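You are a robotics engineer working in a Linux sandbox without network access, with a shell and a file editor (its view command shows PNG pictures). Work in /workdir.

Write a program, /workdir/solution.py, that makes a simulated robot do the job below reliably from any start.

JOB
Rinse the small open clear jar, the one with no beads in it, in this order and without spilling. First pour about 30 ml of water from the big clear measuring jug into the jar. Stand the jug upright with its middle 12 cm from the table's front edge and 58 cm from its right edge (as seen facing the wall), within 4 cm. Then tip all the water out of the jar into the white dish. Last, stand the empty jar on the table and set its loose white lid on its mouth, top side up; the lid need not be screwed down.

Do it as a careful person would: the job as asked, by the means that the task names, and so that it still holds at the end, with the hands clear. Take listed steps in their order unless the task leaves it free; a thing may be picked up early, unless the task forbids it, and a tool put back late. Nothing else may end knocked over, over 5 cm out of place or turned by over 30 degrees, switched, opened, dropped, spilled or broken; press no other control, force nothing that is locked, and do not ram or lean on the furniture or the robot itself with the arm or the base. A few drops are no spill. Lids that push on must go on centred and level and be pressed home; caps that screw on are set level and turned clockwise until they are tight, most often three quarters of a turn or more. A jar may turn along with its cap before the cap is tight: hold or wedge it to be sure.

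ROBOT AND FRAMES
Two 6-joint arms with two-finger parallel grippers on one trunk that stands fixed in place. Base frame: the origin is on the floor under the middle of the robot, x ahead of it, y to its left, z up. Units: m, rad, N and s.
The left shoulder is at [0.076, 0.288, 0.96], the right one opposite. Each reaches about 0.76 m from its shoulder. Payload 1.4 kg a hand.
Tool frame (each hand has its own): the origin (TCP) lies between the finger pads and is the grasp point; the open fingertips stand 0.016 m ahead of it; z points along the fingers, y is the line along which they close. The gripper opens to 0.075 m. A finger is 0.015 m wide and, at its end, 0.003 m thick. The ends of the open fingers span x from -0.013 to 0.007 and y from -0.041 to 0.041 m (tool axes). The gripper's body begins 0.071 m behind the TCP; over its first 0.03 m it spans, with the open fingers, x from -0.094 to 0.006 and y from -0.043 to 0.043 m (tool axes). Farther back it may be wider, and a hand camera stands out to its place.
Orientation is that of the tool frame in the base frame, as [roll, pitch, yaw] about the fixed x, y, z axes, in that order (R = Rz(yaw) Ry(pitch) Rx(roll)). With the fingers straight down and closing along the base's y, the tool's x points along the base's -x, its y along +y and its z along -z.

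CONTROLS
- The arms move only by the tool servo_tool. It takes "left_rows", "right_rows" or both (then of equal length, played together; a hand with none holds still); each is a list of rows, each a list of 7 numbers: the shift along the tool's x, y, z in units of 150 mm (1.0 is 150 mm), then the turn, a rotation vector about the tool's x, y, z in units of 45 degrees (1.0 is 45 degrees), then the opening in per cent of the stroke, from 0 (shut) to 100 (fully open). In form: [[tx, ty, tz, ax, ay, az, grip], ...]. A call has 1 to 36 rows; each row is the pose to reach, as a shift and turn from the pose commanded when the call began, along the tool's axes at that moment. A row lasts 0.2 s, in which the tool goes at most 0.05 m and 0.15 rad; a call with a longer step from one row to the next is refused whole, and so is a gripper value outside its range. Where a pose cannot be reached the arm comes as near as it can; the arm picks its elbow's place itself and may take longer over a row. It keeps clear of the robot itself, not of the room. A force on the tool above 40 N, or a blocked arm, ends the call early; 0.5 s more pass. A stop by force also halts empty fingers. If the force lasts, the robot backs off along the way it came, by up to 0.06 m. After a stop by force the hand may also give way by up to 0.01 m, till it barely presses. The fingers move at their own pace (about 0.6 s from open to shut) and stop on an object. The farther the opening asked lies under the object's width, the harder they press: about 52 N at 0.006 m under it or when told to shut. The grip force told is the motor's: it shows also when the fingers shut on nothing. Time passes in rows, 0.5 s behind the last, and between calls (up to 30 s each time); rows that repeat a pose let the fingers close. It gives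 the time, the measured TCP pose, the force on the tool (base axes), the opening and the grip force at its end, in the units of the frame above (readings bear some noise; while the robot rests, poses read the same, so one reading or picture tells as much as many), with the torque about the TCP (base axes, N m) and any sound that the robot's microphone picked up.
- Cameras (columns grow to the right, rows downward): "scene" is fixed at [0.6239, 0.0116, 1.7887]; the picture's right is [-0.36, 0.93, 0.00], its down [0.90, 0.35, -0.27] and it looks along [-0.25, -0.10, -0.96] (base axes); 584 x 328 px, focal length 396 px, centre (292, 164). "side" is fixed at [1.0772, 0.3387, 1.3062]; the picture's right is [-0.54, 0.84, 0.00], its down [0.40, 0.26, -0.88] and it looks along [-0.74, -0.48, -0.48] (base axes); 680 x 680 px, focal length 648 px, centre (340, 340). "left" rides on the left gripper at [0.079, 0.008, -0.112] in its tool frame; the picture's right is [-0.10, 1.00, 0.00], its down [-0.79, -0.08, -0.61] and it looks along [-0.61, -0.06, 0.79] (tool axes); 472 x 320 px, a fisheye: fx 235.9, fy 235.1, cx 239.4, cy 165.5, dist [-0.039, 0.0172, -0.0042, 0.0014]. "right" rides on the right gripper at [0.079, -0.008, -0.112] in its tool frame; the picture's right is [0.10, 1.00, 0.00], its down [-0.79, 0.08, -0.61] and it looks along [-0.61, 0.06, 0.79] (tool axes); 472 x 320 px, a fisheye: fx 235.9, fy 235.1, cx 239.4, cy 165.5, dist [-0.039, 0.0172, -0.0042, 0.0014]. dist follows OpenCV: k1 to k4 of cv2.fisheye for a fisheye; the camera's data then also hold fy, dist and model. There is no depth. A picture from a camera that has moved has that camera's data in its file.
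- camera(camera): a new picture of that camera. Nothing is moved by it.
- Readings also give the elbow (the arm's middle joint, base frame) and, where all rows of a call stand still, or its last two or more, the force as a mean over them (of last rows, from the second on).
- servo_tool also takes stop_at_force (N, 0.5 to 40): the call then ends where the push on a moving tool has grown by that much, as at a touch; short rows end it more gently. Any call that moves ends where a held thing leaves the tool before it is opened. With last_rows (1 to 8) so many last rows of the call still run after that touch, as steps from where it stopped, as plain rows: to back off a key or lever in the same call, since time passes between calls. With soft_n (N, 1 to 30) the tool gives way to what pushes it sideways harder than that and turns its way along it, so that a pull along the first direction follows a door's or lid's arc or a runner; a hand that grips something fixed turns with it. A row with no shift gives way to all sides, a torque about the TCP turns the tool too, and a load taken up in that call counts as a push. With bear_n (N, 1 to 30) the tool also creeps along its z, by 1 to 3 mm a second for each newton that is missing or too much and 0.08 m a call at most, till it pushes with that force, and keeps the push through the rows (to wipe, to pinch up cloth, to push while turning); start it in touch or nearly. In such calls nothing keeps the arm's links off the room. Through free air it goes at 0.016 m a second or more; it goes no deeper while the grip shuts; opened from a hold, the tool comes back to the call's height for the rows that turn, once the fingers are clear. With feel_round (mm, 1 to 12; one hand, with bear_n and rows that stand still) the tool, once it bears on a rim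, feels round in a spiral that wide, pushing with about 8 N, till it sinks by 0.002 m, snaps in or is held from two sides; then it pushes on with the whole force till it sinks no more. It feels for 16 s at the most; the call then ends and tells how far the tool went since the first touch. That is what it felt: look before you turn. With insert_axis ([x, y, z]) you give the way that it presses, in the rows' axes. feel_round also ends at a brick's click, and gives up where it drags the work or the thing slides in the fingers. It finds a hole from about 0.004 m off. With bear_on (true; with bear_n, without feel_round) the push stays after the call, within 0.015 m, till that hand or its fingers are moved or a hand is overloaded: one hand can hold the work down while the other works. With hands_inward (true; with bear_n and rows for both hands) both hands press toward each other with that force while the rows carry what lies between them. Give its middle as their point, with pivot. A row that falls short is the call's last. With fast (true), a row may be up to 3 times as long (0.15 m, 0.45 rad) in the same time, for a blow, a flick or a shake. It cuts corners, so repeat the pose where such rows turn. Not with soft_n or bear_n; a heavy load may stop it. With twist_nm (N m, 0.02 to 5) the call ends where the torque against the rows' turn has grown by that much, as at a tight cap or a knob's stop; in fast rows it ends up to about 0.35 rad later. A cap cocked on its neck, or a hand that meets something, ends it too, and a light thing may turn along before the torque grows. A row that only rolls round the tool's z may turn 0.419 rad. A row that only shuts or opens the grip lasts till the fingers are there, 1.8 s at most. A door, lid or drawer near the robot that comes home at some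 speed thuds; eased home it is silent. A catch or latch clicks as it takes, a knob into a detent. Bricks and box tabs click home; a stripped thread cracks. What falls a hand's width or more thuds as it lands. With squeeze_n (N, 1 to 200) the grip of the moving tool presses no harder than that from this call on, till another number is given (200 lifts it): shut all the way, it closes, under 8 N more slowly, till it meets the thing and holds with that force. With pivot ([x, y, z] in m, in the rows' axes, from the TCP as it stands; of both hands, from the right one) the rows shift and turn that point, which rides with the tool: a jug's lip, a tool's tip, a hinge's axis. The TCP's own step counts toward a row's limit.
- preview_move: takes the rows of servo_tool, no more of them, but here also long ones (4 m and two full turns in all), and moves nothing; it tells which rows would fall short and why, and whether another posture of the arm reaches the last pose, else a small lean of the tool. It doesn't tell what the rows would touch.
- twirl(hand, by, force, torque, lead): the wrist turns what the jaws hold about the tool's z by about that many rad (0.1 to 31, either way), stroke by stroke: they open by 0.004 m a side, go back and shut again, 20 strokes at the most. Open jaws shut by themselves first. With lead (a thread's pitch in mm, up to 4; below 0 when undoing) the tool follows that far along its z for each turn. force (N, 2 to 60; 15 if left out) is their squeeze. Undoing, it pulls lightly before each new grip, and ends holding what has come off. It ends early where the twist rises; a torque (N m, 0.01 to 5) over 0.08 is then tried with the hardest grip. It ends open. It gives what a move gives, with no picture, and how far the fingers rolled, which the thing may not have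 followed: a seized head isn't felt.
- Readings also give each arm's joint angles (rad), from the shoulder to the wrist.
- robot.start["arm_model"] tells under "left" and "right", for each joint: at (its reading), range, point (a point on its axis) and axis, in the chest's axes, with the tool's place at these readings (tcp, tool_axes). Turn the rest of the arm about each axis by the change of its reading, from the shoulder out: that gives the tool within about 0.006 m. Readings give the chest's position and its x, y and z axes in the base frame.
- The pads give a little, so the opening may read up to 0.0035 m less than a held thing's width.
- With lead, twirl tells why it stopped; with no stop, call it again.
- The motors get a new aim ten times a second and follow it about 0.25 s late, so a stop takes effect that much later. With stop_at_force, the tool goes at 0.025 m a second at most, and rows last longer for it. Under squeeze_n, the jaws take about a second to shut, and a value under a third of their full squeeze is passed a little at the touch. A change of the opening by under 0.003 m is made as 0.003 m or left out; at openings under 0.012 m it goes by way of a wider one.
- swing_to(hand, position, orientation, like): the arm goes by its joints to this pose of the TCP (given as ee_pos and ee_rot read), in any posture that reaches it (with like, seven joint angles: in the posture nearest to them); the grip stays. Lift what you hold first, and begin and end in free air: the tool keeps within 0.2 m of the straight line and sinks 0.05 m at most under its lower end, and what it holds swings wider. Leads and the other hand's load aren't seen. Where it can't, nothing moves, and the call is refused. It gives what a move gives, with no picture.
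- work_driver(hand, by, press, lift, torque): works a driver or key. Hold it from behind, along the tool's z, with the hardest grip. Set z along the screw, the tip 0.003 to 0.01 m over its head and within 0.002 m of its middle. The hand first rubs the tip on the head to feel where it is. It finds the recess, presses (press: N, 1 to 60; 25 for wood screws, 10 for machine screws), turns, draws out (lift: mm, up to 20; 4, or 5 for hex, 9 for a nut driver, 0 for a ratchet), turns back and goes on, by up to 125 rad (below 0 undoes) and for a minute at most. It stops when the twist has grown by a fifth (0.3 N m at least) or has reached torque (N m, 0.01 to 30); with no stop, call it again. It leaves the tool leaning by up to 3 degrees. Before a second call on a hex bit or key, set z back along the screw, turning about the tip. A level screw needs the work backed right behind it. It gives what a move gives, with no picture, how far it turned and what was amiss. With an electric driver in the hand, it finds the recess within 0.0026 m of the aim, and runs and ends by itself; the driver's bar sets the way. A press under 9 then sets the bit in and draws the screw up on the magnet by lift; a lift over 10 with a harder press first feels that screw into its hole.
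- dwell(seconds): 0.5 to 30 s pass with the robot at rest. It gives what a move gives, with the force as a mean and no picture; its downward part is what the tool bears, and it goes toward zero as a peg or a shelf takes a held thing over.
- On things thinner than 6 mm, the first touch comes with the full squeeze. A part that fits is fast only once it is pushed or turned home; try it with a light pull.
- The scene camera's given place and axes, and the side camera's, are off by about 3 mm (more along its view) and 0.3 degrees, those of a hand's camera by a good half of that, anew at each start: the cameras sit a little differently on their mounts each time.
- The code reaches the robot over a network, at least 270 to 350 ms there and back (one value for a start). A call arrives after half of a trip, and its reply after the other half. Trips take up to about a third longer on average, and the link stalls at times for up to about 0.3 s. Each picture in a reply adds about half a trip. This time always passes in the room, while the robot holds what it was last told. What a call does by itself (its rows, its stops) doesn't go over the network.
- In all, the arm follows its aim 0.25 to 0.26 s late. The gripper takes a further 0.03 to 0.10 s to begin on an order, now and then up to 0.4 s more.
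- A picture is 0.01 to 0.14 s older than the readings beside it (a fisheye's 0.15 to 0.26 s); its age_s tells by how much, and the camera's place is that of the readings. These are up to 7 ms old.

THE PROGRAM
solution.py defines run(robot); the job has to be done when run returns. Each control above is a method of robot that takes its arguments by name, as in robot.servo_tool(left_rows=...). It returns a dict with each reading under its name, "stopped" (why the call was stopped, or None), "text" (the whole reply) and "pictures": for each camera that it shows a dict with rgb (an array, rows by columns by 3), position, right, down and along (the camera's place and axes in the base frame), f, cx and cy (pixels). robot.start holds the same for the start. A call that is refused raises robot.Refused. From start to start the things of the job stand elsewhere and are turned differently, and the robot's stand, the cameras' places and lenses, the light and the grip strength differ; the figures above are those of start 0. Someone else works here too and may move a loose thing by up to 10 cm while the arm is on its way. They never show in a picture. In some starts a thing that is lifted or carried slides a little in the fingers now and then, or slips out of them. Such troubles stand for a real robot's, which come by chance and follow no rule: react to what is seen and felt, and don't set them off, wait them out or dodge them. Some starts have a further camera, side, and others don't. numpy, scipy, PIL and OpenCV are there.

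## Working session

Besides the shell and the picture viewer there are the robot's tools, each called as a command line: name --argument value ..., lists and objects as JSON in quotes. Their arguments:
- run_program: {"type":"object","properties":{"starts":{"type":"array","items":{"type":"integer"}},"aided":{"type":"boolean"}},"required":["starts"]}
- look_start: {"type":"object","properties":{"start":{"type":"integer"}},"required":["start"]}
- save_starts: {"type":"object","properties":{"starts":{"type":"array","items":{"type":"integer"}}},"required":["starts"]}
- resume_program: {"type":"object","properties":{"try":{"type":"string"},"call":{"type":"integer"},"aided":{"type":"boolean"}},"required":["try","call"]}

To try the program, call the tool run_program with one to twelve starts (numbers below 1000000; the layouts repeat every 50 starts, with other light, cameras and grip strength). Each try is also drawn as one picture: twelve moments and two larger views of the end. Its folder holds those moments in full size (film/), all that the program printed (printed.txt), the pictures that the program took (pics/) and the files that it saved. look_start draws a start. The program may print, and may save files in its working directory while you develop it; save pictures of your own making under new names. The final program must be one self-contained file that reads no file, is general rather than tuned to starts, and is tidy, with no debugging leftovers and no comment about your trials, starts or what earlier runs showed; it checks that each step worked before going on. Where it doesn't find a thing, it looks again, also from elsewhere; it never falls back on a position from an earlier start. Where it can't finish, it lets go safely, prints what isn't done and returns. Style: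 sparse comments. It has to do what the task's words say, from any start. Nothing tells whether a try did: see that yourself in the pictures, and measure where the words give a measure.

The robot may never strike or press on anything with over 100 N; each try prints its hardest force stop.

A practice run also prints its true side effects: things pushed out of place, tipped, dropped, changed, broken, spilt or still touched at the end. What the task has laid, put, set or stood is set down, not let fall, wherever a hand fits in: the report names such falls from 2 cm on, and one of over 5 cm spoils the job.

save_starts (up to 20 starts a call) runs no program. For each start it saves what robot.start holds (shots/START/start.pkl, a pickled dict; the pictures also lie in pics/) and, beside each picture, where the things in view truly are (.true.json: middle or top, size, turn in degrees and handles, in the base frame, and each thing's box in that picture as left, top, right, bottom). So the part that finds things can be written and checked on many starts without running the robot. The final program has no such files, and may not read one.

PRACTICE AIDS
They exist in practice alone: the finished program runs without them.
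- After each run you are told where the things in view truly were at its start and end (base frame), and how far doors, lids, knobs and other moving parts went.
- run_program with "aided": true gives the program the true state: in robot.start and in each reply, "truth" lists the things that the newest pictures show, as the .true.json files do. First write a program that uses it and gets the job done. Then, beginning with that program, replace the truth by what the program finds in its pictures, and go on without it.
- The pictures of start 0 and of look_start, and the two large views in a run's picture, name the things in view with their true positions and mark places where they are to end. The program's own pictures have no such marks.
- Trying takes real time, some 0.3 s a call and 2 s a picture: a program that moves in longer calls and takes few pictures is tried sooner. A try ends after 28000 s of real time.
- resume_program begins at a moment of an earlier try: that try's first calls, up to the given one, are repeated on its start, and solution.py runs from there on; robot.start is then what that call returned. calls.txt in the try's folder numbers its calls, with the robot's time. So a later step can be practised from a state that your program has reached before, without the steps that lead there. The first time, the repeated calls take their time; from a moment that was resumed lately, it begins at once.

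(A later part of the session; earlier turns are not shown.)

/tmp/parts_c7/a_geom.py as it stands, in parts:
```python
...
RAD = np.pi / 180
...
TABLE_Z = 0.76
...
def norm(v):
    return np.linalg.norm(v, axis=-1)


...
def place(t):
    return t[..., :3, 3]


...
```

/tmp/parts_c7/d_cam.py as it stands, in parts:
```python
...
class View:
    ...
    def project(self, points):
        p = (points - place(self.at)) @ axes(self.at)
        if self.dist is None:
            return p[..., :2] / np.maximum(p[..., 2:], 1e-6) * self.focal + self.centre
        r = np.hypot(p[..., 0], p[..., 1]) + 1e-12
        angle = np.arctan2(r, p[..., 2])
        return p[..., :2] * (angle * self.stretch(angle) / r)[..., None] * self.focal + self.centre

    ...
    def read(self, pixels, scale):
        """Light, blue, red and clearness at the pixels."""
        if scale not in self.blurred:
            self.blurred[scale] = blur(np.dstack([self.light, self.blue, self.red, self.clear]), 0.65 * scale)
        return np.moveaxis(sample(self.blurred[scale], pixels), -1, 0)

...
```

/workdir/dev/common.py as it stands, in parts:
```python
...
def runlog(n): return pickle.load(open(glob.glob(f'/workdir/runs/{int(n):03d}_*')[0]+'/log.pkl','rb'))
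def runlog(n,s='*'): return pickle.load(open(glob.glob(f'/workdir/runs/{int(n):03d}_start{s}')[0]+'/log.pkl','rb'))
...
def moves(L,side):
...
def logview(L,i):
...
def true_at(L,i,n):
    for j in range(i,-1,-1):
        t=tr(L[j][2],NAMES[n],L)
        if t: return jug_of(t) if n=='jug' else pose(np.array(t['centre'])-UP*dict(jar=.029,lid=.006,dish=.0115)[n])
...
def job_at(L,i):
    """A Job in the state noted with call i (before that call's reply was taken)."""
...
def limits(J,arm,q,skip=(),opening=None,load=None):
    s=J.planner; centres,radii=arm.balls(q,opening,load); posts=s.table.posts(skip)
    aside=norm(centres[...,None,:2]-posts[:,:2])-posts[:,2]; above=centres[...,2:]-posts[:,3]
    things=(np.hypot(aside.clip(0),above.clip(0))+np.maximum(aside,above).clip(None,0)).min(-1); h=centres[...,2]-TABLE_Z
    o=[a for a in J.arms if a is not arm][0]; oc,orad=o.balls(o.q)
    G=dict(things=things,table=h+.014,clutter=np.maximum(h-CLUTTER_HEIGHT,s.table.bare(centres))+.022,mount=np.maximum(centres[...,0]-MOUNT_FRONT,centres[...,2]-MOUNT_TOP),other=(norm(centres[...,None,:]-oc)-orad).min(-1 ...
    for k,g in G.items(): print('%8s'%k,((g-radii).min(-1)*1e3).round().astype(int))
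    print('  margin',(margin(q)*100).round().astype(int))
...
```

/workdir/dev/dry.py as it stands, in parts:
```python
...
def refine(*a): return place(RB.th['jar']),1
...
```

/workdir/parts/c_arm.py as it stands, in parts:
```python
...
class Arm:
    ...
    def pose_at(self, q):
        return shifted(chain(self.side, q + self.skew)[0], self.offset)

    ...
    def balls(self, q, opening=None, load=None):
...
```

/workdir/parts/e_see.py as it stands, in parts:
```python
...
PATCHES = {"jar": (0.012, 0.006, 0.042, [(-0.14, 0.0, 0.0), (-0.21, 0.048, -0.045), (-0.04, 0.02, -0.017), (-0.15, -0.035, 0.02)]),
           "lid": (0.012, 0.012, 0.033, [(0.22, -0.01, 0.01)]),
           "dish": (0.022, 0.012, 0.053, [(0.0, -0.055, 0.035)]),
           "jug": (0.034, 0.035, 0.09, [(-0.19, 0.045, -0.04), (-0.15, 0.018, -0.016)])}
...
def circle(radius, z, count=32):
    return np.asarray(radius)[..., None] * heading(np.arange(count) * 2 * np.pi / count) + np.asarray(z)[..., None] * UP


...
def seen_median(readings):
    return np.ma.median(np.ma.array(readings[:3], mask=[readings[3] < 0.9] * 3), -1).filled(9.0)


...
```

View /workdir/runs/031_start22/film.png

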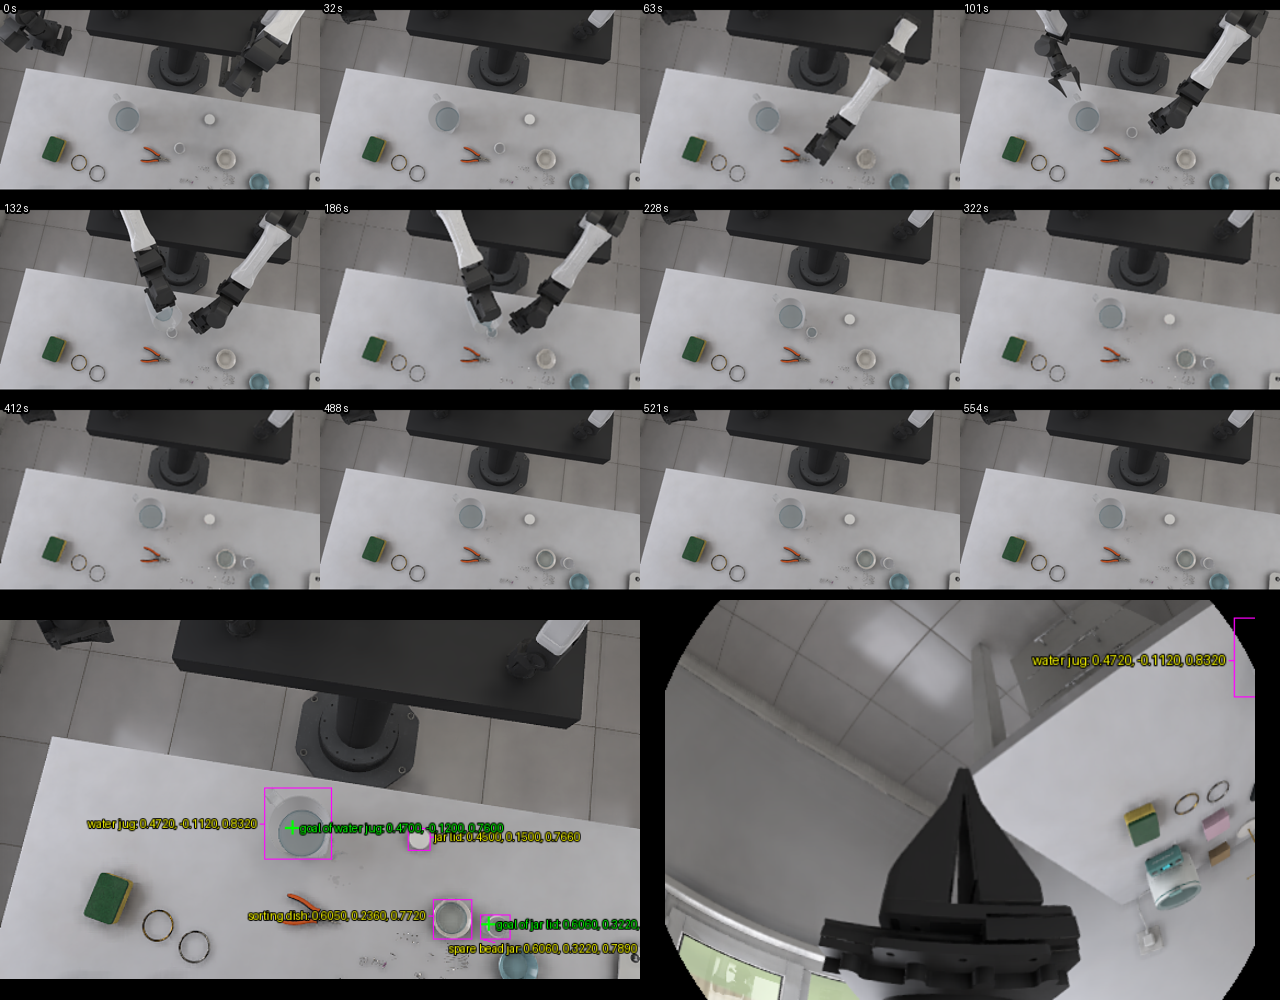

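```bash
cd /workdir; cat > /tmp/t.py <<'E'
exec(open('/workdir/dev/common.py').read())
L=runlog(31,22)
for i in (123,143):
    print(L[i][2]['text'][:900]); 
J=job_at(L,142); arm=J.left
J.things['dish']=L[142][3]['things']['dish']; print(J.things['dish'][:3,3], true_at(L,142,'dish')[:3,3])
mv=[m for m in moves(L,'left') if m[0]==143][0]
path=mv[1]; print((path/RAD).round(1)); print(mv[3]/RAD)
limits(J,arm,path,('dish',))
print('with dish'); limits(J,arm,path)
for t in L[0][2]['truth']: print(t['name'],t.get('centre',t.get('top')),t.get('size'))
c,r=arm.balls(path[-1]); print(np.c_[c,r].round(3))
E
python3 /tmp/t.py
```

```text
clock: 218.5
left_ee_pos: [0.1959, 0.5057, 1.0033]
left_ee_rot: [3.138, 0.227, -2.227]
left_force: [1.2, 0.6, 0.1]
left_mean force: [1.12, 0.6, 0.24]
left_ft_torque: [0.05, -0.01, 0.0]
left_gripper_width: 0.0
left_finger_force: 0.0
left_joint angles: [-0.984, -0.136, 0.0, 1.843, 1.208, 1.559, -0.068]
left_elbow: [0.0509, 0.2871, 1.222]
right_ee_pos: [0.4285, -0.1607, 0.8595]
right_ee_rot: [-2.786, 1.407, -1.893]
right_force: [-0.6, 0.4, 1.2]
right_mean force: [-0.28, 0.05, 0.33]
right_ft_torque: [0.01, -0.02, -0.06]
right_gripper_width: 0.06
right_finger_force: 0.0
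right_joint angles: [0.07, 0.497, 0.0, 2.686, -1.389, 0.764, -0.22]
right_elbow: [0.2061, -0.2901, 1.192]
right hand out of reach, approached as far as the arm can: row 1 (row 1: the arm can't take that pose from this posture; short by 0.0 m and 0.052 rad)
right joints allow a turn about the tool's z of: [2.094, -0.698]
chest 
clock: 291.0
left_ee_pos: [0.6073, 0.2437, 0.8349]
left_ee_rot: [2.566, -1.085, 1.707]
left_force: [0.9, -0.5, 0.2]
left_ft_torque: [0.03, -0.03, 0.01]
left_gripper_width: 0.0447
left_finger_force: 16.5
left_joint angles: [0.417, 1.306, 0.0, 0.894, 0.759, 2.733, -1.492]
left_elbow: [0.3111, 0.189, 1.029]
right_ee_pos: [0.1994, -0.5008, 1.0021]
right_ee_rot: [3.138, 0.199, 2.272]
right_force: [-0.4, -0.1, 0.3]
right_ft_torque: [0.0, 0.01, 0.0]
right_gripper_width: 0.0
right_finger_force: 0.1
right_joint angles: [-0.962, -0.119, 0.0, 1.833, 1.229, 1.55, -0.091]
right_elbow: [0.054, -0.291, 1.2219]
left joints allow a turn about the tool's z of: [0.524, -1.047]
chest position: [-0.0, 0.0001, 0.9599]
chest axes: [[1.0, 0.0, 0.0], [0.0, 1.0, 0.0], [0.0, 0.0, 1.0]]
stops so far: 1, the hardest at 40 N
stopped in row 14 (left hand): the force on the tool passed its limit at 40 N (the readings a
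[0.6076 0.235  0.7623] [0.605  0.236  0.7605]
[[ -4.8  60.   45.   60.2 -12.4 -72.7]
 [ -6.   60.9  44.7  60.2  -8.4 -73.2]
 [ -7.8  62.2  44.1  60.2  -2.5 -73.9]
 [-10.1  63.8  43.4  60.1   5.1 -74.7]
 [-12.3  65.4  42.9  59.9  12.6 -75.4]
 [-14.4  67.   42.8  59.3  20.1 -76.1]
 [-16.4  68.6  43.6  58.3  27.6 -76.8]
 [-18.3  70.3  44.2  56.8  35.1 -77.6]
 [-20.   71.8  44.9  55.2  42.6 -78.6]
 [-21.5  72.9  46.   53.3  50.  -79.9]
 [-22.7  73.8  48.   50.1  57.4 -81.9]
 [-23.6  74.4  50.4  46.   63.4 -84.3]
 [-24.   74.6  52.5  42.2  67.3 -86.6]
 [-24.2  74.6  53.7  39.9  69.2 -88. ]]
[-23.8719  74.7432  51.2945  43.3047  66.5122 -85.5603]
  things [146 145 139 133 121 110  97  87  77  69  62  56  53  52]
   table [62 57 51 48 46 46 44 45 47 40 32 26 22 20]
 clutter [65 66 66 66 64 63 54 48 44 45 44 44 43 42]
   mount [165 161 155 152 145 138 131 124 117 113 109 106 105 105]
   other [558 554 549 542 535 528 522 516 511 506 501 499 497 496]
  margin [28 28 27 26 25 25 26 27 28 30 34 38 36 33]
with dish
  things [24 19 13 10  8  8  6  8 10 11 11 11 11 10]
   table [62 57 51 48 46 46 44 45 47 40 32 26 22 20]
 clutter [65 66 66 66 64 63 54 48 44 45 44 44 43 42]
   mount [165 161 155 152 145 138 131 124 117 113 109 106 105 105]
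   other [558 554 549 542 535 528 522 516 511 506 501 499 497 496]
  margin [28 28 27 26 25 25 26 27 28 30 34 38 36 33]
water jug [0.496, -0.204, 0.832] [0.173, 0.12, 0.145]
spare bead jar [0.592, 0.038, 0.789] [0.046, 0.046, 0.058]
work table [0.75, 0.05, 0.76] [1.44, 0.74]
sorting dish [0.605, 0.236, 0.772] [0.08, 0.078, 0.023]
jar lid [0.45, 0.15, 0.766] [0.045, 0.045, 0.012]
[[0.635 0.24  0.832 0.009]
 [0.625 0.215 0.843 0.01 ]
 [0.626 0.203 0.815 0.01 ]
 [0.615 0.183 0.854 0.013]
 [0.616 0.168 0.821 0.013]
 [0.615 0.151 0.792 0.013]
 [0.593 0.259 0.822 0.009]
 [0.577 0.236 0.832 0.01 ]
 [0.579 0.224 0.804 0.01 ]
 [0.557 0.208 0.841 0.013]
 [0.558 0.193 0.807 0.013]
 [0.557 0.176 0.779 0.013]
 [0.546 0.151 0.791 0.022]
 [0.6   0.127 0.803 0.022]
 [0.544 0.175 0.845 0.022]
 [0.597 0.152 0.858 0.022]
 [0.552 0.114 0.84  0.033]
 [0.534 0.081 0.854 0.036]
 [0.553 0.156 0.913 0.01 ]
 [0.554 0.179 0.954 0.016]
 [0.629 0.257 0.848 0.008]
 [0.621 0.255 0.856 0.008]
 [0.61  0.257 0.858 0.008]
 [0.602 0.263 0.852 0.008]
 [0.602 0.269 0.842 0.008]
 [0.61  0.271 0.834 0.008]
 [0.621 0.268 0.832 0.008]
 [0.629 0.263 0.838 0.008]
 [0.608 0.239 0.832 0.024]
 [0.589 0.062 0.865 0.04 ]
 [0.52  0.093 0.925 0.04 ]
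 [0.467 0.117 0.951 0.04 ]
 [0.415 0.14  0.978 0.04 ]
 [0.363 0.164 1.004 0.04 ]
 [0.31  0.187 1.03  0.04 ]]
```

```bash
cd /workdir; cat parts/e_see.py
```

```text
# ------------------------------------------------------------------ things
# A thing's frame has its origin under its middle; the jug's x points to the spout.
# A rating tells how well a picture agrees with each trial place: about 0 for bare table.

JAR_RADIUS, JAR_HEIGHT, JAR_RING, JAR_RING_Z = 0.0216, 0.058, 0.0212, 0.046
JAR_BORE, JAR_FLOOR, LABEL_Z = 0.0205, 0.0025, 0.0285
JAR_LIP = np.array([0.0195, 0.0, JAR_HEIGHT])
LID_RADIUS, LID_HEIGHT, LID_SEAT = 0.0222, 0.012, 0.052
DISH_RADIUS, DISH_HEIGHT = 0.039, 0.023
JUG_HEIGHT, JUG_FLOOR, USUAL_LEVEL = 0.145, 0.003, 0.037
JUG_LIP = np.array([0.0715, 0.0, JUG_HEIGHT])
HANDLE_BEND = np.linspace(0, np.pi / 2, 7)
HANDLE = np.concatenate([vec(np.linspace(-0.06, -0.071, 3), 0, 0.1335),
                         vec(-0.075 - 0.0195 * np.sin(HANDLE_BEND), 0, 0.114 + 0.0195 * np.cos(HANDLE_BEND)),
                         np.linspace([-0.0945, 0, 0.107], [-0.09, 0, 0.035], 12)])

# A patch of each thing (radius, height), the radius of the table round it, and the tints it may have against that table.
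PATCHES = {"jar": (0.012, 0.006, 0.042, [(-0.14, 0.0, 0.0), (-0.21, 0.048, -0.045), (-0.04, 0.02, -0.017), (-0.15, -0.035, 0.02)]),
           "lid": (0.012, 0.012, 0.033, [(0.22, -0.01, 0.01)]),
           "dish": (0.022, 0.012, 0.053, [(0.0, -0.055, 0.035)]),
           "jug": (0.034, 0.035, 0.09, [(-0.19, 0.045, -0.04), (-0.15, 0.018, -0.016)])}
TINT_SPREAD = np.array([0.13, 0.03, 0.025])


def circle(radius, z, count=32):
    return np.asarray(radius)[..., None] * heading(np.arange(count) * 2 * np.pi / count) + np.asarray(z)[..., None] * UP


def spots(middle, reach, step):
    span = np.arange(-reach, reach + step / 2, step)
    offsets = vec(*combinations(span, span), 0)
    return middle + offsets[norm(offsets) <= reach + 1e-6]


def soft(value, half):
    return value / (np.abs(value) + half)


def seen_mean(values, clear):
    seen = clear > 0.9
    return (values * seen).sum(-1) / np.maximum(seen.sum(-1), 0.5 * seen.shape[-1])


def seen_median(readings):
    return np.ma.median(np.ma.array(readings[:3], mask=[readings[3] < 0.9] * 3), -1).filled(9.0)


def table_edge(views, start, along, outward):
    """How far `outward` from `start` the first long step in brightness lies."""
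    steps, found = np.arange(0, 0.45, 0.002), []
    for view in views:
        inner, on, outer = view.across(start + steps[:, None, None] * outward + np.linspace(0, 1, 60)[:, None] * along, 1.6)
        strength = np.abs(seen_mean(soft(inner[0] - outer[0], 0.06), np.minimum(inner[3], outer[3])))
        first = np.argmax(strength > 0.65)
        if first:
            found.append(steps[first + np.argmax(strength[first:first + 10])])
    return np.median(found) if found else None


def rate_ring(view, feet, scale):
    """The white ring under the jar's neck is bright, but for its far side when that is seen from low down."""
    toward = place(view.at) - feet - UP * JAR_RING_Z
    angles = np.linspace(-np.pi, np.pi, 48, endpoint=False)
    near = ((120 * RAD - np.abs(angles)) / (15 * RAD)).clip(np.sign(unit(toward)[:, 2:] - 0.8), 1)
    ring = JAR_RING * heading(bearing(toward)[:, None] + angles) + UP * (JAR_RING_Z - 0.0005 * (1 - near[..., None]))
    inner, on, outer = view.across(feet[:, None] + ring, scale * max(1, round(0.27 / norm(toward).mean(), 1)))
    ridge = near * (on[0] - (inner[0] + outer[0]) / 2) - 0.35 * np.abs(near * (inner[0] - outer[0]))
    return seen_mean(soft(ridge, 0.04).clip(-0.3), on[3])


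def rate_jar(view, feet, scale):
    """From close by, the jar's faint outline counts as well as its ring."""
    if view.dist is None:
        return rate_ring(view, feet, scale)
    toward = (place(view.at) - feet)[:, None]
    facing, half = bearing(toward), np.arccos((JAR_RADIUS / norm(toward[..., :2])).clip(0, 1))
    base = JAR_RADIUS * heading(facing + np.linspace(-1.4, 1.4, 16)) + 0.001 * UP
    sides = JAR_RADIUS * heading(facing + np.array([half, -half])) + np.linspace(0.004, 0.042, 10)[:, None] * UP
    edges = view.follows(feet[:, None] + base, 2.0).mean(-1) + view.follows(feet[:, None] + sides, 2.0).mean((0, 2))
    return 0.6 * rate_ring(view, feet, scale) + 0.4 * edges


def rate_lid(view, feet, scale):
    inner, on, outer = view.across(feet[:, None] + circle(LID_RADIUS, LID_HEIGHT), scale)
    return seen_mean(soft(inner[0] - outer[0], 0.15), on[3])


def rate_dish(view, feet, scale):
    inner, on, outer = view.across(feet[:, None] + circle(DISH_RADIUS, DISH_HEIGHT), scale)
    return seen_mean(soft((inner[0] + 2 * on[0]) / 3 - outer[0], 0.12), on[3])


def jug_radius(z):
    return 0.051 + 0.0075 * np.asarray(z) / JUG_HEIGHT


def jug_ring(z, angles):
    spout = 0.013 * np.exp(-(angles / 0.33) ** 2) * ((z - JUG_HEIGHT) / 0.025 + 1).clip(0) ** 2
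    return (jug_radius(z) + spout)[..., None] * heading(angles) + z[..., None] * UP


def outline(line, eyes, half_axes):
    """Both outlines of a tube round `line`, seen from the eyes; its section is an ellipse."""
    sideways = unit(np.cross(np.gradient(line, axis=0), line - eyes[:, None]))
    reach = sideways * half_axes ** 2 / norm(sideways * half_axes)[..., None]
    return np.stack([line + reach, line - reach], 1)


def rate_jug_edges(view, poses, scale, handle=0.8):
    eyes = apply(inv(poses), place(view.at))
    heights = np.linspace(0.005, 0.135, 20)
    parts = ((1.0, jug_ring(np.array(JUG_HEIGHT), np.linspace(-np.pi, np.pi, 60))[None, None]),
             (0.7, circle(0.0505, 0.002, 40)[None, None]),
             (0.8, outline(heights[:, None] * UP, eyes, jug_radius(heights)[:, None])),
             (handle, outline(HANDLE, eyes, np.array([0.005, 0.0105, 0.005]))))
    return sum(weight * view.follows(apply(poses[:, None], part), scale).mean((1, 2)) for weight, part in parts if weight)


def rate_water(view, feet, scale, level=np.array([USUAL_LEVEL])):
    inner, on, outer = view.across(feet[:, None] + circle(jug_radius(level[:, None]) - 0.002, level[:, None]), scale)
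    teal = inner - outer
    return seen_mean(soft(teal[1] - teal[2] - 0.3 * teal[0], 0.04), on[3])


RATINGS = {"jar": rate_jar, "lid": rate_lid, "dish": rate_dish, "jug": rate_water}


def likeness(name, view, feet):
    radius, z, around, tints = PATCHES[name]
    patch, table = (seen_median(view.read(view.project(feet[:, None] + points), 1.5)) for points in
                    (circle(np.resize([radius, radius / 2], 18), z, 18), circle(np.resize([0, 0.008, 0.016], 30) + around, 0, 30)))
    unlike = norm(((patch - table).T[:, None] - tints) / (TINT_SPREAD + [0, 0.3, 0.3] * np.abs(tints))).min(1)
    return 1 / (1 + 3 * (unlike - 0.8).clip(0) ** 2)


def refine(rate, view, start, scales, loose):
    """`loose` is how far the height may differ from that of the start."""
    best = start
    for scale in scales:
        best, score = maximise(lambda p: rate(view, p, scale) - 0.01 * ((p[:, 2] - start[2]) / loose) ** 2,
                               best, np.array([0.002, 0.002, min(0.002, loose)]) * scale, 10, 60)
    return best, score


def locate(name, view, feet):
    """The likeliest of the trial places on the table, refined, with its rating."""
    rate, (scales, loose) = RATINGS[name], ((1.0,), 0.001) if view.dist is None else ((2.0, 1.0), 0.004)
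    scores = rate(view, feet, scales[0])
    top = np.argsort(-scores)[:2000]
    feet, scores, found = feet[top], scores[top] * likeness(name, view, feet[top]), []
    for _ in range(6):
        start = feet[np.argmax(scores)]
        scores[norm(feet - start) < 0.012] = -1
        best, score = refine(rate, view, start, scales, loose)
        found.append((best, score * likeness(name, view, best[None])[0]))
    return max(found, key=lambda pair: pair[1])


def fit(rate, view, start, spread, scales, pivot=np.zeros(3)):
    """The pose near `start` that rates best; `spread` is its likely shift and turn, in its own axes."""
    def trial(x):
        x = x * spread
        return start @ pose(pivot + x[..., :3], turn(x[..., 3:])) @ pose(-pivot)

    best = np.zeros(6)
    for scale in scales:
        best, score = maximise(lambda x: rate(view, trial(x), scale) - 0.015 * (x * x).sum(-1), best, [0.33 * scale] * 6, 14, 90)
    return trial(best), score


def fit_held_jug(view, thought, grip):
    """The jug's pose and rating; its handle may have turned about the point `grip` and slid through the fingers."""
    angle, ahead, drop = combinations(np.arange(-4, 37, 2) * RAD, np.arange(-0.032, 0.021, 0.004), np.arange(-0.008, 0.06, 0.004))
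    shifts = ahead[:, None] * np.cross(thought[:3, 1], UP) - drop[:, None] * UP
    trials = shifted(thought, shifts) @ pose(grip, about(Y, angle)) @ pose(-grip)
    likeliest = np.argsort(2 * norm(shifts) - rate_jug_edges(view, trials, 2.0))[:3]
    spread = np.array([0.005, 0.003, 0.005, 0.0, 0.04, 0.0])
    fits = [fit(rate_jug_edges, view, start, spread, (2.0, 1.0), grip) for start in (thought, *trials[likeliest])]
    return max(fits, key=lambda pair: pair[1] - 2 * norm(place(pair[0]) - place(thought)))


def rate_lid_edges(view, poses, scale):
    near = bearing(apply(inv(poses[0]), place(view.at))) + np.linspace(-1.3, 1.3, 16)
    top, skirt = circle(LID_RADIUS, LID_HEIGHT, 48), LID_RADIUS * heading(near)
    return view.follows(apply(poses, top), scale).mean(-1) + 0.4 * view.follows(apply(poses, skirt), scale).mean(-1)


def measure_jug(views, feet, likely_yaw=None):
    """The standing jug's pose and its water level; hand cameras count most."""
    def rate(view, x, scale, handle):
        edges = rate_jug_edges(view, pose(x[:, :3], about(UP, x[:, 4])), scale, handle)
        return edges + 0.7 * rate_water(view, x[:, :3], scale, x[:, 3]) - 0.02 * ((x[:, 2] - TABLE_Z) / 0.005) ** 2

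    yaws = np.arange(-180, 180, 3) * RAD
    votes, fits = 0 if likely_yaw is None else 0.3 * np.cos(yaws - likely_yaw), []
    for view, foot in zip(views, feet):
        best = np.r_[foot, USUAL_LEVEL, 0]
        for scale in (2.0, 1.0):
            best, _ = maximise(lambda x: rate(view, x, scale, 0), best, np.array([0.002, 0.002, 0.001, 0.003, 0]) * scale, 10, 60)
        votes = votes + rate_jug_edges(view, pose(best[:3], about(UP, yaws)), 1.5)
        fits.append(best[:4])
    fits = [maximise(lambda x: rate(view, x, 1.0, 0.8), np.r_[start, yaws[np.argmax(votes)]], [0.0015, 0.0015, 0.001, 0.002, 0.04])[0]
            for view, start in zip(views, fits)]
    best = np.average(fits, 0, [0.01 if view.dist is None else 1 for view in views])
    return pose(best[:3], about(UP, best[4])), best[3]


def jug_cells():
    span = np.arange(-0.06, 0.06, 0.003)
    cells = vec(*combinations(span, span, np.arange(JUG_FLOOR, JUG_HEIGHT, 0.001)))
    return cells[norm(cells[:, :2]) < jug_radius(cells[:, 2]) - 0.002]


def brimming_tilt(level):
    """The tilt at which a jug that is filled so far begins to pour."""
    cells = jug_cells()
    to_brim = JUG_LIP - 0.006 * X - cells
    return np.quantile(np.arctan2(to_brim[:, 2], to_brim[:, 0]), (cells[:, 2] > level).mean())


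def water_aside(view, jug, level):
    """How far to the side of the tilted jug's supposed middle the front of its water is seen from above."""
    cells = jug_cells()
    points = apply(jug, cells)
    surface = points[np.abs(points[:, 2] - np.quantile(points[:, 2], (cells[:, 2] < level).mean())) < 0.001]
    aside = jug[:3, 1]
    ahead, middle = np.cross(aside, UP), surface.mean(0)
    rows = ((surface - middle) @ ahead).max() - np.arange(0.0, 0.05, 0.002)
    offsets, outward = np.arange(-22, 23) * 0.001, np.outer([1, -1], np.arange(70) * 0.001)
    across = (offsets[:, None] + outward[:, None])[..., None, None]
    _, blue, red, clear = view.read(view.project(middle + rows[:, None] * ahead + across * aside), 1.0)
    if (clear > 0.98).mean() < 0.3:
        return 0.0
    wet = ((blue - red - np.percentile((blue - red)[clear > 0.98], 15)) / 0.04 - 0.7).clip(0, 1)
    uneven = ((wet[0] - wet[1]) ** 2 * (clear.min(0) > 0.98)).sum((1, 2))
    best = np.argmin(uneven[5:-5]) + 5
    return offsets[best] if uneven[[best - 5, best + 5]].min() > uneven[best] + 40 else 0.0


def water_in_jar(view, foot, dry=None):
    """Millilitres in the jar, from the height of its dark teal surface; `dry` is the same view without water."""
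    toward = place(view.at) - foot
    u, z = combinations(np.arange(-0.018, 0.0185, 0.001), np.arange(-0.03, 0.05, 0.0005))
    points = foot + u[:, None] * heading(bearing(toward) + np.pi / 2) + z[:, None] * UP

    def tint(seen, shade):
        light, blue, red, _ = seen.read(seen.project(np.concatenate([points, foot + circle(0.045, 0.0)])), 1.2)
        values = blue - red - shade * light
        return values[:len(points)] - np.median(values[len(points):])

    signal = tint(view, 0) if dry is None else tint(view, 0.2) - tint(dry, 0.2)
    slant = np.sqrt(JAR_BORE ** 2 - u * u) * (toward[2] - z) / norm(toward[:2])
    depths = np.arange(0, 0.04, 0.00025)
    within = np.abs(z - JAR_FLOOR - depths[:, None]) < slant
    strongest = max(0.05, np.percentile(signal[within.any(0)], 94))
    hidden = (np.abs(z + 1.1 * slant - LABEL_Z) < 0.0095) | (np.abs(z + slant - JAR_RING_Z) < 0.003)
    votes = within @ (signal / strongest - 0.55).clip(-0.4 * ~hidden, 0.4) / within.sum(1)
    return 1e6 * np.pi * JAR_BORE ** 2 * depths[np.argmax(votes)] * (votes.max() > 0.05)
```

```bash
cd /workdir; cat parts/d_cam.py; sed -n 1,108p parts/a_geom.py | grep -n "^def \|^[A-Z]" | tr '\n' ';'; cat dev/dry.py dev/dryall.sh
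```

```text
# ----------------------------------------------------------------- cameras

FAINT, SHARP = 0.008, 0.7


def blur(image, sigma):
    return cv2.GaussianBlur(image, (0, 0), sigma)


def sample(image, pixels):
    flat = np.clip(pixels.reshape(-1, 2), -1e4, 1e4).astype(np.float32)
    rows = np.resize(flat, (-(-len(flat) // 512), 512, 2))
    values = cv2.remap(image, rows, None, cv2.INTER_LINEAR, borderMode=cv2.BORDER_REPLICATE)
    return values.reshape((-1,) + image.shape[2:])[:len(flat)].reshape(pixels.shape[:-1] + image.shape[2:])


class View:
    """One picture with its camera model; `at` is the camera's pose."""

    def __init__(self, picture, arm=None):
        self.rgb = picture["rgb"]
        rot = np.array([picture["right"], picture["down"], picture["along"]], float).T
        self.at = pose(picture["position"], Rotation.from_matrix(rot).as_matrix())
        self.focal = np.array([picture["f"], picture.get("fy", picture["f"])])
        self.centre = np.array([picture["cx"], picture["cy"]])
        self.dist = picture.get("dist")
        red, green, blue = np.moveaxis(np.log(self.rgb.astype(np.float32) + 12), -1, 0)
        self.light, self.blue, self.red = (red + green + blue) / 3, blue - red, red - (green + blue) / 2
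        self.clear = np.pad(np.ones(np.array(red.shape) - 6, np.float32), 3)
        self.blurred = {}
        if arm:
            self.q, self.mount = arm.q, inv(arm.reading) @ self.at
            self.mask_hand(arm.reading, arm.width)
            self.at = arm.tool @ self.mount

    def mask_hand(self, tool, width):
        finger = np.array([[x, width / 2 + y, z] for x, z, thick in
                           ((0.008, 0.018, 0.005), (-0.012, 0.018, 0.005), (0.008, -0.03, 0.014), (0.008, -0.072, 0.028), (-0.09, -0.072, 0.028))
                           for y in (-0.002, thick)])
        body = vec(*combinations((0.01, -0.094), (-0.055, 0.055), (-0.066, -0.15)))
        for part in (finger, finger * [1, -1, 1], body):
            hull = cv2.convexHull(np.round(self.project(apply(tool, part))).astype(np.int32))
            cv2.fillConvexPoly(self.clear, hull, 0)
        rows, columns = np.indices(self.clear.shape)
        self.clear[norm(vec(columns, rows) - self.centre) > 1.06 * self.focal[0]] = 0

    def mask_balls(self, centres, radii):
        sizes = radii * self.focal[0] / norm(centres - place(self.at))
        ahead = (centres - place(self.at)) @ self.at[:3, 2] > radii
        for pixel, size in zip(self.project(centres)[ahead].clip(-1e4, 1e4), sizes[ahead]):
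            cv2.circle(self.clear, (int(pixel[0]), int(pixel[1])), int(size) + 2, 0, -1)

    def stretch(self, angle):
        a2, k = angle * angle, self.dist
        return 1 + a2 * (k[0] + a2 * (k[1] + a2 * (k[2] + a2 * k[3])))

    def project(self, points):
        p = (points - place(self.at)) @ axes(self.at)
        if self.dist is None:
            return p[..., :2] / np.maximum(p[..., 2:], 1e-6) * self.focal + self.centre
        r = np.hypot(p[..., 0], p[..., 1]) + 1e-12
        angle = np.arctan2(r, p[..., 2])
        return p[..., :2] * (angle * self.stretch(angle) / r)[..., None] * self.focal + self.centre

    def rays(self, pixels):
        """Directions in the camera's own axes."""
        m = (pixels - self.centre) / self.focal
        r = norm(m) + 1e-12
        angle = np.arctan(r) if self.dist is None else r
        for _ in range(0 if self.dist is None else 6):
            angle = r / self.stretch(angle)
        return np.concatenate([m * (np.sin(angle) / r)[..., None], np.cos(angle)[..., None]], -1)

    def onto_plane(self, point, anchor, normal):
        """The shift along the line of sight that takes a point into a plane."""
        sight = point - place(self.at)
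        return sight * ((anchor - point) @ normal) / (sight @ normal)

    def read(self, pixels, scale):
        """Light, blue, red and clearness at the pixels."""
        if scale not in self.blurred:
            self.blurred[scale] = blur(np.dstack([self.light, self.blue, self.red, self.clear]), 0.65 * scale)
        return np.moveaxis(sample(self.blurred[scale], pixels), -1, 0)

    def across(self, curves, scale):
        """Reads just inside, on and just outside curves that run anticlockwise."""
        pixels = self.project(curves).astype(np.float32)
        outward = unit(np.gradient(pixels, axis=-2))[..., ::-1] * np.float32([-1.6 * scale, 1.6 * scale])
        return [self.read(pixels + side * outward, scale) for side in (-1, 0, 1)]

    def follows(self, curves, scale):
        """How well edges of either sign, however faint, run along the curves; clutter gives about 0."""
        if -scale not in self.blurred:
            smooth = blur(self.light, 0.9)
            slope = (cv2.Scharr(smooth, -1, 1, 0) + 1j * cv2.Scharr(smooth, -1, 0, 1)) / 32
            field = slope ** 2 / (np.abs(slope) ** 2 + FAINT ** 2) * cv2.erode(self.clear, np.ones((7, 7)))
            field = np.dstack([field.real, field.imag]).astype(np.float32)
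            self.blurred[-scale] = blur(field, 0.7 * scale) - SHARP * blur(field, 2 + 2 * scale)
        pixels = self.project(curves)
        u, v = np.moveaxis(unit(np.gradient(pixels, axis=-2)), -1, 0)
        return (sample(self.blurred[-scale], pixels) * vec(v * v - u * u, -2 * u * v)).sum(-1)


def maximise(score, start, steps, rounds=12, tries=80):
    """A shrinking random search; `score` rates a stack of parameter sets."""
    random = np.random.default_rng(0)
    middle, spread = np.array(start, float), np.diag(np.array(steps, float))
    best, best_score = middle, -np.inf
    for _ in range(rounds):
        trials = middle + random.normal(size=(tries, len(middle))) @ spread
        trials[0] = best
        scores = score(trials)
        order = np.argsort(-scores)[:tries // 6]
        best, best_score = trials[order[0]], scores[order[0]]
        away = trials[order] - middle
        spread = np.linalg.cholesky(0.75 * away.T @ away / len(order) + 0.2 * spread.T @ spread + 1e-16 * np.eye(len(middle))).T
        middle = trials[order].mean(0)
    return best, best_score


def straight_edges(view):
    """Rays to straight edges and the normals of their planes, in the tool's axes."""
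    smooth = blur(view.light, 1.0)
    gx, gy = cv2.Scharr(smooth, -1, 1, 0) / 32, cv2.Scharr(smooth, -1, 0, 1) / 32
    a, b, power = (blur(m, 3.0) for m in (gx * gx - gy * gy, 2 * gx * gy, gx * gx + gy * gy))
    straight = np.hypot(a, b) / (power + 1e-9)
    found = (straight > 0.8) & (gx * gx + gy * gy > np.maximum(power, 0.007 ** 2))
    rows, columns = np.nonzero(found & (cv2.erode(view.clear, np.ones((11, 11))) > 0))
    pixels, angle = vec(columns, rows), np.arctan2(b, a)[rows, columns] / 2
    rays = view.rays(pixels)
    normals = unit(np.cross(rays, view.rays(pixels + vec(-np.sin(angle), np.cos(angle)))))
    return rays @ axes(view.mount).T, normals @ axes(view.mount).T, (straight[rows, columns] - 0.78) / 0.2


def wrist_skew(views):
    """The wrist offsets under which the room's edges run along the base's axes."""
    edges = [(view.q, *straight_edges(view)) for view in views]

    def agreement(trials, width):
        total = 0
        for q, rays, normals, weights in edges:
            rot = np.swapaxes(hand_axes(q + np.pad(trials, ((0, 0), (3, 0)))), -1, -2)
            miss = ((normals @ rot) ** 2 / np.maximum(1 - (rays @ rot) ** 2, 0.05)).min(-1)
            total = total + np.exp(-miss / (2 * width ** 2)) @ weights
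        return total

    rough, _ = maximise(lambda t: agreement(t, 3 * RAD), np.zeros(3), [3 * RAD] * 3, 4, 60)
    fine, _ = maximise(lambda t: agreement(t, 1.2 * RAD), rough, [0.8 * RAD] * 3, 7, 36)
    return np.r_[0, 0, 0, fine]


6:RAD = np.pi / 180;7:X, Y, UP = np.eye(3);8:TABLE_Z = 0.76;18:def about(axis, angle):;24:def turn(v):;29:def turn_of(rot):;33:def vec(*parts):;37:def norm(v):;41:def unit(v):;45:def pose(p=(0, 0, 0), rot=np.eye(3)):;51:def place(t):;55:def axes(t):;59:def inv(t):;64:def apply(t, points):;71:def shifted(t, by):;75:def heading(a):;79:def bearing(v):;83:def yaw_of(t):;87:def wrap(a):;91:def apart(a, b):;95:def standing(x, y, yaw=0.0):;99:def between(a, b, t, pivot=(0, 0, 0)):;105:def combinations(*choices):;# planning dry run: perfect robot, perception replaced by truth.  usage: dry.py [v] [move] starts...
exec(open('dev/common.py').read())
import io,contextlib,time,traceback
args=sys.argv[1:]; VERB='v' in args; MOVE='move' in args; S=[int(a) for a in args if a.isdigit()] or STARTS
TRIES=1
class Refused(Exception): pass
class Robot:
    Refused=Refused
    def __init__(s,d,T):
        s.start=d; s.T={k:tool_of(d,k) for k in('left','right')}; s.w={'left':0.075,'right':0.075}; s.th=things_of(T); s.tb=T['work table']['top']; s.att={}; s.ml=0; s.t=0; s.pics=0; s.ev=[]; s.minm=9; s.tr=[]
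    def rep(s):
        r={'text':'','stopped':None}
        for k in s.T: r[k+'_ee_pos']=place(s.T[k]); r[k+'_ee_rot']=Rotation.from_matrix(axes(s.T[k])).as_euler('xyz'); r[k+'_gripper_width']=s.w[k]
        return r
    def servo_tool(s,**kw):
        for k in s.T:
            rows=kw.get(k+'_rows')
            if not rows: continue
            a=np.array(rows); assert len(a)<=36; P=pose(a[:,:3]*0.15,turn(a[:,3:6]*np.pi/4)); D=inv(np.concatenate([np.eye(4)[None],P[:-1]]))@P; s.t+=0.2*len(a)+0.85
            assert norm(place(D)).max()<0.05 and norm(turn_of(axes(D))).max()<0.15,(norm(place(D)).max(),norm(turn_of(axes(D))).max())
            if k in s.att: s.tr.append((s.att[k][0],place(s.T[k]@P@s.att[k][1]),place(s.T[k]@P[-1]@pose([-0.044,0,-0.166])),place(s.T[k]@P[-1])))
            s.T[k]=s.T[k]@P[-1]; w=a[-1,6]*0.00075
            if k in s.att:
                n,H=s.att[k]; s.th[n]=s.T[k]@H
                if w>0.03: del s.att[k]; s.w[k]=w; s.th[n]=pose(place(s.th[n])*[1,1,0]+UP*(TABLE_Z+(LID_SEAT if n=='lid' and apart(s.th[n],s.th['jar'])<0.01 else 0)),about(UP,yaw_of(s.th[n])))
                elif n=='jug' and s.th[n][2,2]<np.cos(60*RAD): s.ml+=4
                elif n=='jar' and s.th[n][2,2]<0: s.ml=0
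            else:
                s.w[k]=w
                if 'squeeze_n' in kw:
                    n=min(s.th,key=lambda n:norm(place(s.T[k])-apply(s.th[n],UP*dict(jug=.11,jar=.03,lid=.01,dish=9)[n]))-(0.05 if n=='jug' else 0))
                    s.att[k]=(n,inv(s.T[k])@s.th[n]); rim=n=='jug' and apply(inv(s.th[n]),place(s.T[k]))[2]>0.11
                    s.w[k]=dict(jug=0.007 if rim else 0.02,jar=0.043,lid=0.044)[n]; s.ev.append('rim' if rim else n+k[0]*(n=='jar'))
        return s.rep()
    def dwell(s,**kw): return s.rep()
class V:
    q=np.zeros(6); mount=np.eye(4); at=pose([0.62,0.01,1.79]); dist=None
    def onto_plane(s,*a): return np.zeros(3)
    def mask_balls(s,*a): pass
def see(s,arm=None): RB.pics+=1; return V()
Job.see=see
def locate(name,view,feet): p=place(RB.th[name]); return p,(0.7 if norm((feet-p)[:,:2]).min()<0.01 else 0)
def measure_jug(*a): return RB.th['jug'],0.037
def wrist_skew(v): return np.zeros(6)
def table_edge(v,start,along,out): return 0.6-(RB.tb[0]-0.4) if out[0] else -0.45-(RB.tb[1]-0.75)
def fit(rate,view,start,*a): return RB.th['jug' if rate is rate_jug_edges else 'lid'],1
def fit_held_jug(*a): return RB.th['jug'],1
def refine(*a): return place(RB.th['jar']),1
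def water_aside(*a): return 0
def likeness(*a): return [1]
def water_in_jar(*a): return RB.ml
def mc(s,view):
    c=vec(*np.meshgrid(np.arange(150)*CELL,-0.75+np.arange(360)*CELL))
    s.to_clutter=np.float32(np.min([norm(c-[x,y])-r for x,y,r in((.3,-.08,.035),(.28,-.13,.035),(.33,-.53,.05),(.37,-.42,.035),(.4,-.335,.035),(.33,.33,.04))]+[0.33-c[...,0]],0).clip(0))
Table.map_clutter=mc
_go=Planner.go
def go(s,arm,goal,skip=()):
    path,e=s.route(arm,goal,skip); RB.minm=min(RB.minm,e); fn=sys._getframe(1).f_code.co_name
    if (VERB or e<0.12) and fn not in ("prepare","park") or e<0: RB.ev.append('(%s %.2f)'%(fn,e))
    if e<0 and VERB:
        T=arm.pose_at(path); print(fn,'margin',margin(path).round(2)[::2],'gap',(s.gap(arm,*arm.balls(path,max(arm.width,arm.opening)),skip)*1e3).round()[::2],place(T)[::8],path[::8].round(2),{k:(place(v)[:2].round(3),round(yaw_of(v)/RAD)) for k,v in s.table.things.items()},sep='\n',file=sys.stderr)
    if e<-1e-6: raise Trouble('no way in '+fn)
    if arm.holds=='jug' or arm.holds=='jar' and RB.ml:
        hh=apply(arm.pose_at(path)@arm.held,JUG_TOE*(arm.holds=='jug'))[:,2].max()-TABLE_Z
        if hh>(0.07 if arm.holds=='jar' and goal[2,3]>0.83 else 0.03): RB.ev.append('(high %s %.0f)'%(arm.holds,hh*1e3))
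    arm.run(path,0.09 if arm.holds else 0.18)
Planner.go=go
_run=Arm.run
def arun(s,path,speed,**o):
    m=margin(path).min()
    if s.holds and sys._getframe(1).f_code.co_name in('pour','empty'):
        j=sys._getframe(1).f_locals['self']; e=j.planner.ease(s,s.pose_at(path),('jar',) if s.holds=='jug' else ('dish',)).min()
        if e<0.15: RB.ev.append('(tilt %s %.2f)'%(s.holds,e))
    if m<0.01 and sys._getframe(2).f_code.co_name not in ("prepare","park"): RB.ev.append('(margin %.2f %s)'%(m,sys._getframe(2).f_code.co_name))
    _run(s,path,speed,**o)
Arm.run=arun
IMS=[]
for st in S:
    d,T=load(st)
    if not all(k in T for k in('water jug','spare bead jar','jar lid')): continue
    RB=Robot(d,T); t0=time.time(); out=io.StringIO()
    if MOVE:
        rnd=np.random.default_rng(st)
        for n in('jar','lid','dish'):
            for _ in range(50):
                p=shifted(RB.th[n],heading(rnd.uniform(0,7))*rnd.uniform(0.05,0.1))
                if RB.tb[0]-0.365<p[0,3]<RB.tb[0]-0.06 and all(apart(p,RB.th[m])>(0.1 if m=='jug' else 0.07) for m in RB.th if m!=n): RB.th[n]=p; break
    th0=dict(RB.th)
    try:
        with contextlib.redirect_stdout(out): run(RB)
    except Exception: print(traceback.format_exc()[-900:]); break
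    txt=[l for l in out.getvalue().split('\n') if l and not l.startswith(('About','Done'))]
    if txt or any(e[0]=='(' for e in RB.ev) or len(S)<15: print(st,'t%.0f p%d cpu%.0f'%(RB.t,RB.pics,time.time()-t0),' '.join(RB.ev)[:200],[t.split(': ')[1] for t in txt[:1]])
    else: print(st,''.join(dict(rim='R',jug='J',jarl='l',jarr='r',lid='c')[e] for e in RB.ev),end='; ')
    if 'draw' in args:
        im=np.full((250,400,3),255,'u1'); PX=lambda p: (int(215-p[1]*500),int(240-(p[0]-0.2)*500)); C=dict(jug=(255,0,0),jar=(0,0,255),lid=(0,0,0),dish=(0,160,0))
        cv2.line(im,PX((RB.tb[0]-.4,-1)),PX((RB.tb[0]-.4,1)),(150,150,150))
        for x,y,r in((.3,-.08,.035),(.28,-.13,.035)): cv2.circle(im,PX((RB.tb[0]-.4+x,RB.tb[1]+y)),int(r*500),(200,200,200),-1)
        for n in C:
            r=int(POSTS[n][2]*500); cv2.circle(im,PX(place(th0[n])),r,C[n],1); cv2.circle(im,PX(place(RB.th[n])),r,C[n],2)
        cv2.line(im,PX(place(th0['jug'])),PX(apply(th0['jug'],-0.1*X)),C['jug'])
        for n,p,w,t in RB.tr:
            cv2.polylines(im,[np.array([PX(q) for q in p])],False,C[n]); cv2.line(im,PX(w),PX(t),(0,200,255))
        IMS.append(cv2.putText(im,str(st),(4,16),0,0.6,(0,0,0))); grid(IMS,3)
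cd /workdir
(python3 dev/dry.py "$@" $(seq 0 4) $(seq 6 24) > /tmp/d1.txt 2>&1 &  python3 dev/dry.py "$@" $(seq 25 49) > /tmp/d2.txt 2>&1; wait); cat /tmp/d1.txt /tmp/d2.txt | cut -c1-330
```

```bash
cd /workdir; cat > /tmp/t.py <<'E'
exec(open('/workdir/dev/common.py').read())
for n,S in((30,range(11,17)),(31,(10,12,17,18,19,20,22,24,25,26))):
  for s in S:
    L=runlog(n,s)
    idx=[i for i,l in enumerate(L) if l[0]=='servo_tool' and l[3]['where']=='empty' and len(l[1].get('left_rows',[]))==14]
    if not idx: continue
    i=idx[-1]; J=job_at(L,i); arm=J.left
    path=[m for m in moves(L,'left') if m[0]==i][0][1]
    c,r=arm.balls(path); d=place(true_at(L,i,'dish'))
    aside=norm(c[...,:2]-d[:2])-.04; above=c[...,2]-TABLE_Z-.023
    g=np.hypot(aside.clip(0),above.clip(0))-r
    low=(c[...,2]-r-TABLE_Z)
    k=np.unravel_index(np.argmin(g),g.shape)
    print(n,s,'dish gap %.0f at'%(g.min()*1e3),k,'hand-dish %.0f'%(g[:,:20].min()*1e3),'table %.0f'%(low.min()*1e3),'dish moved',((place(true_at(L,len(L)-1,'dish'))-place(true_at(L,i-2,'dish')))*1e3).round(),'F',L[i][2]['left_force'],'track',((place(arm.pose_at(L[i+1][3]['arms']['left']['q']))-place(arm.pose_at(L[i+1][3]['arms']['left']['goal'])))*1e3).round())
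L=runlog(31,22)
for i in range(150,162):
    if L[i][0]=='camera':
        v=logview(L,i); f=place(true_at(L,i,'dish'))[None]
        radius,z,around,tints=PATCHES['dish']
        patch,table=(seen_median(v.read(v.project(f[:,None]+p),1.5)) for p in (circle(np.resize([radius,radius/2],18),z,18),circle(np.resize([0,0.008,0.016],30)+around,0,30)))
        print(i,L[i][1],(patch-table).T,refine(rate_dish,v,f[0],(2.0,1.0),.004)[1])
E
python3 /tmp/t.py
```

```text
30 11 dish gap 3 at (7, 6) hand-dish 3 table 5 dish moved [0. 0. 0.] F [0.6, -0.4, 2.0] track [ 2. -1.  1.]
30 12 dish gap 7 at (4, 27) hand-dish 12 table 8 dish moved [0. 0. 0.] F [-9.9, -4.5, 2.3] track [ 1. -1.  2.]
30 13 dish gap 9 at (7, 6) hand-dish 9 table 4 dish moved [0. 0. 0.] F [-3.9, 4.0, 2.4] track [ 2. -3.  6.]
30 14 dish gap 7 at (4, 27) hand-dish 16 table 15 dish moved [0. 0. 0.] F [-2.5, -2.1, 0.1] track [1. 0. 0.]
30 15 dish gap 9 at (4, 27) hand-dish 13 table 11 dish moved [0. 0. 0.] F [2.0, -0.3, -0.7] track [1. 0. 0.]
30 16 dish gap 6 at (7, 6) hand-dish 6 table 11 dish moved [0. 0. 0.] F [-5.5, 3.6, 3.0] track [ 0. -1.  1.]
31 10 dish gap 8 at (4, 27) hand-dish 18 table 17 dish moved [0. 0. 0.] F [-3.8, 2.4, 2.0] track [0. 0. 2.]
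31 12 dish gap 8 at (4, 27) hand-dish 11 table 7 dish moved [0. 0. 0.] F [-6.2, -3.1, 1.3] track [-0. -1.  0.]
31 17 dish gap 8 at (4, 27) hand-dish 18 table 17 dish moved [0. 0. 0.] F [-4.7, 4.2, 2.3] track [ 0. -1. -0.]
31 18 dish gap 6 at (6, 6) hand-dish 6 table -0 dish moved [0. 0. 0.] F [1.0, -1.0, 2.6] track [ 3. -4.  7.]
31 19 dish gap 6 at (4, 27) hand-dish 14 table 15 dish moved [0. 0. 0.] F [-2.6, 2.1, 1.8] track [-0. -0.  1.]
31 20 dish gap 6 at (5, 27) hand-dish 16 table 16 dish moved [0. 0. 0.] F [-6.5, 6.6, 2.4] track [-0. -1.  0.]
31 22 dish gap 8 at (6, 26) hand-dish 9 table 6 dish moved [0. 0. 0.] F [0.9, -0.5, 0.2] track [0. 0. 0.]
31 24 dish gap 6 at (8, 8) hand-dish 6 table 5 dish moved [-1. -4.  0.] F [0.8, -0.8, 0.2] track [ 2. -7.  8.]
31 25 dish gap 8 at (4, 27) hand-dish 14 table 10 dish moved [0. 0. 0.] F [-7.9, -1.8, 0.9] track [ 1. -0. -0.]
31 26 dish gap 5 at (4, 27) hand-dish 13 table 12 dish moved [0. 0. 0.] F [2.7, -1.5, 0.2] track [ 0. -1. -0.]
151 {'camera': 'scene'} [[-0.1306 -0.0097 -0.0069]] 0.629470759447553
153 {'camera': 'left'} [[0. 0. 0.]] 0.0
156 {'camera': 'left'} [[-0.1168  0.0005 -0.0151]] 0.6353479906609998
159 {'camera': 'right'} [[-0.1126 -0.0033 -0.0085]] 0.5420125712476712
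161 {'camera': 'scene'} [[-0.1274 -0.01   -0.0073]] 0.6308555294144227
```

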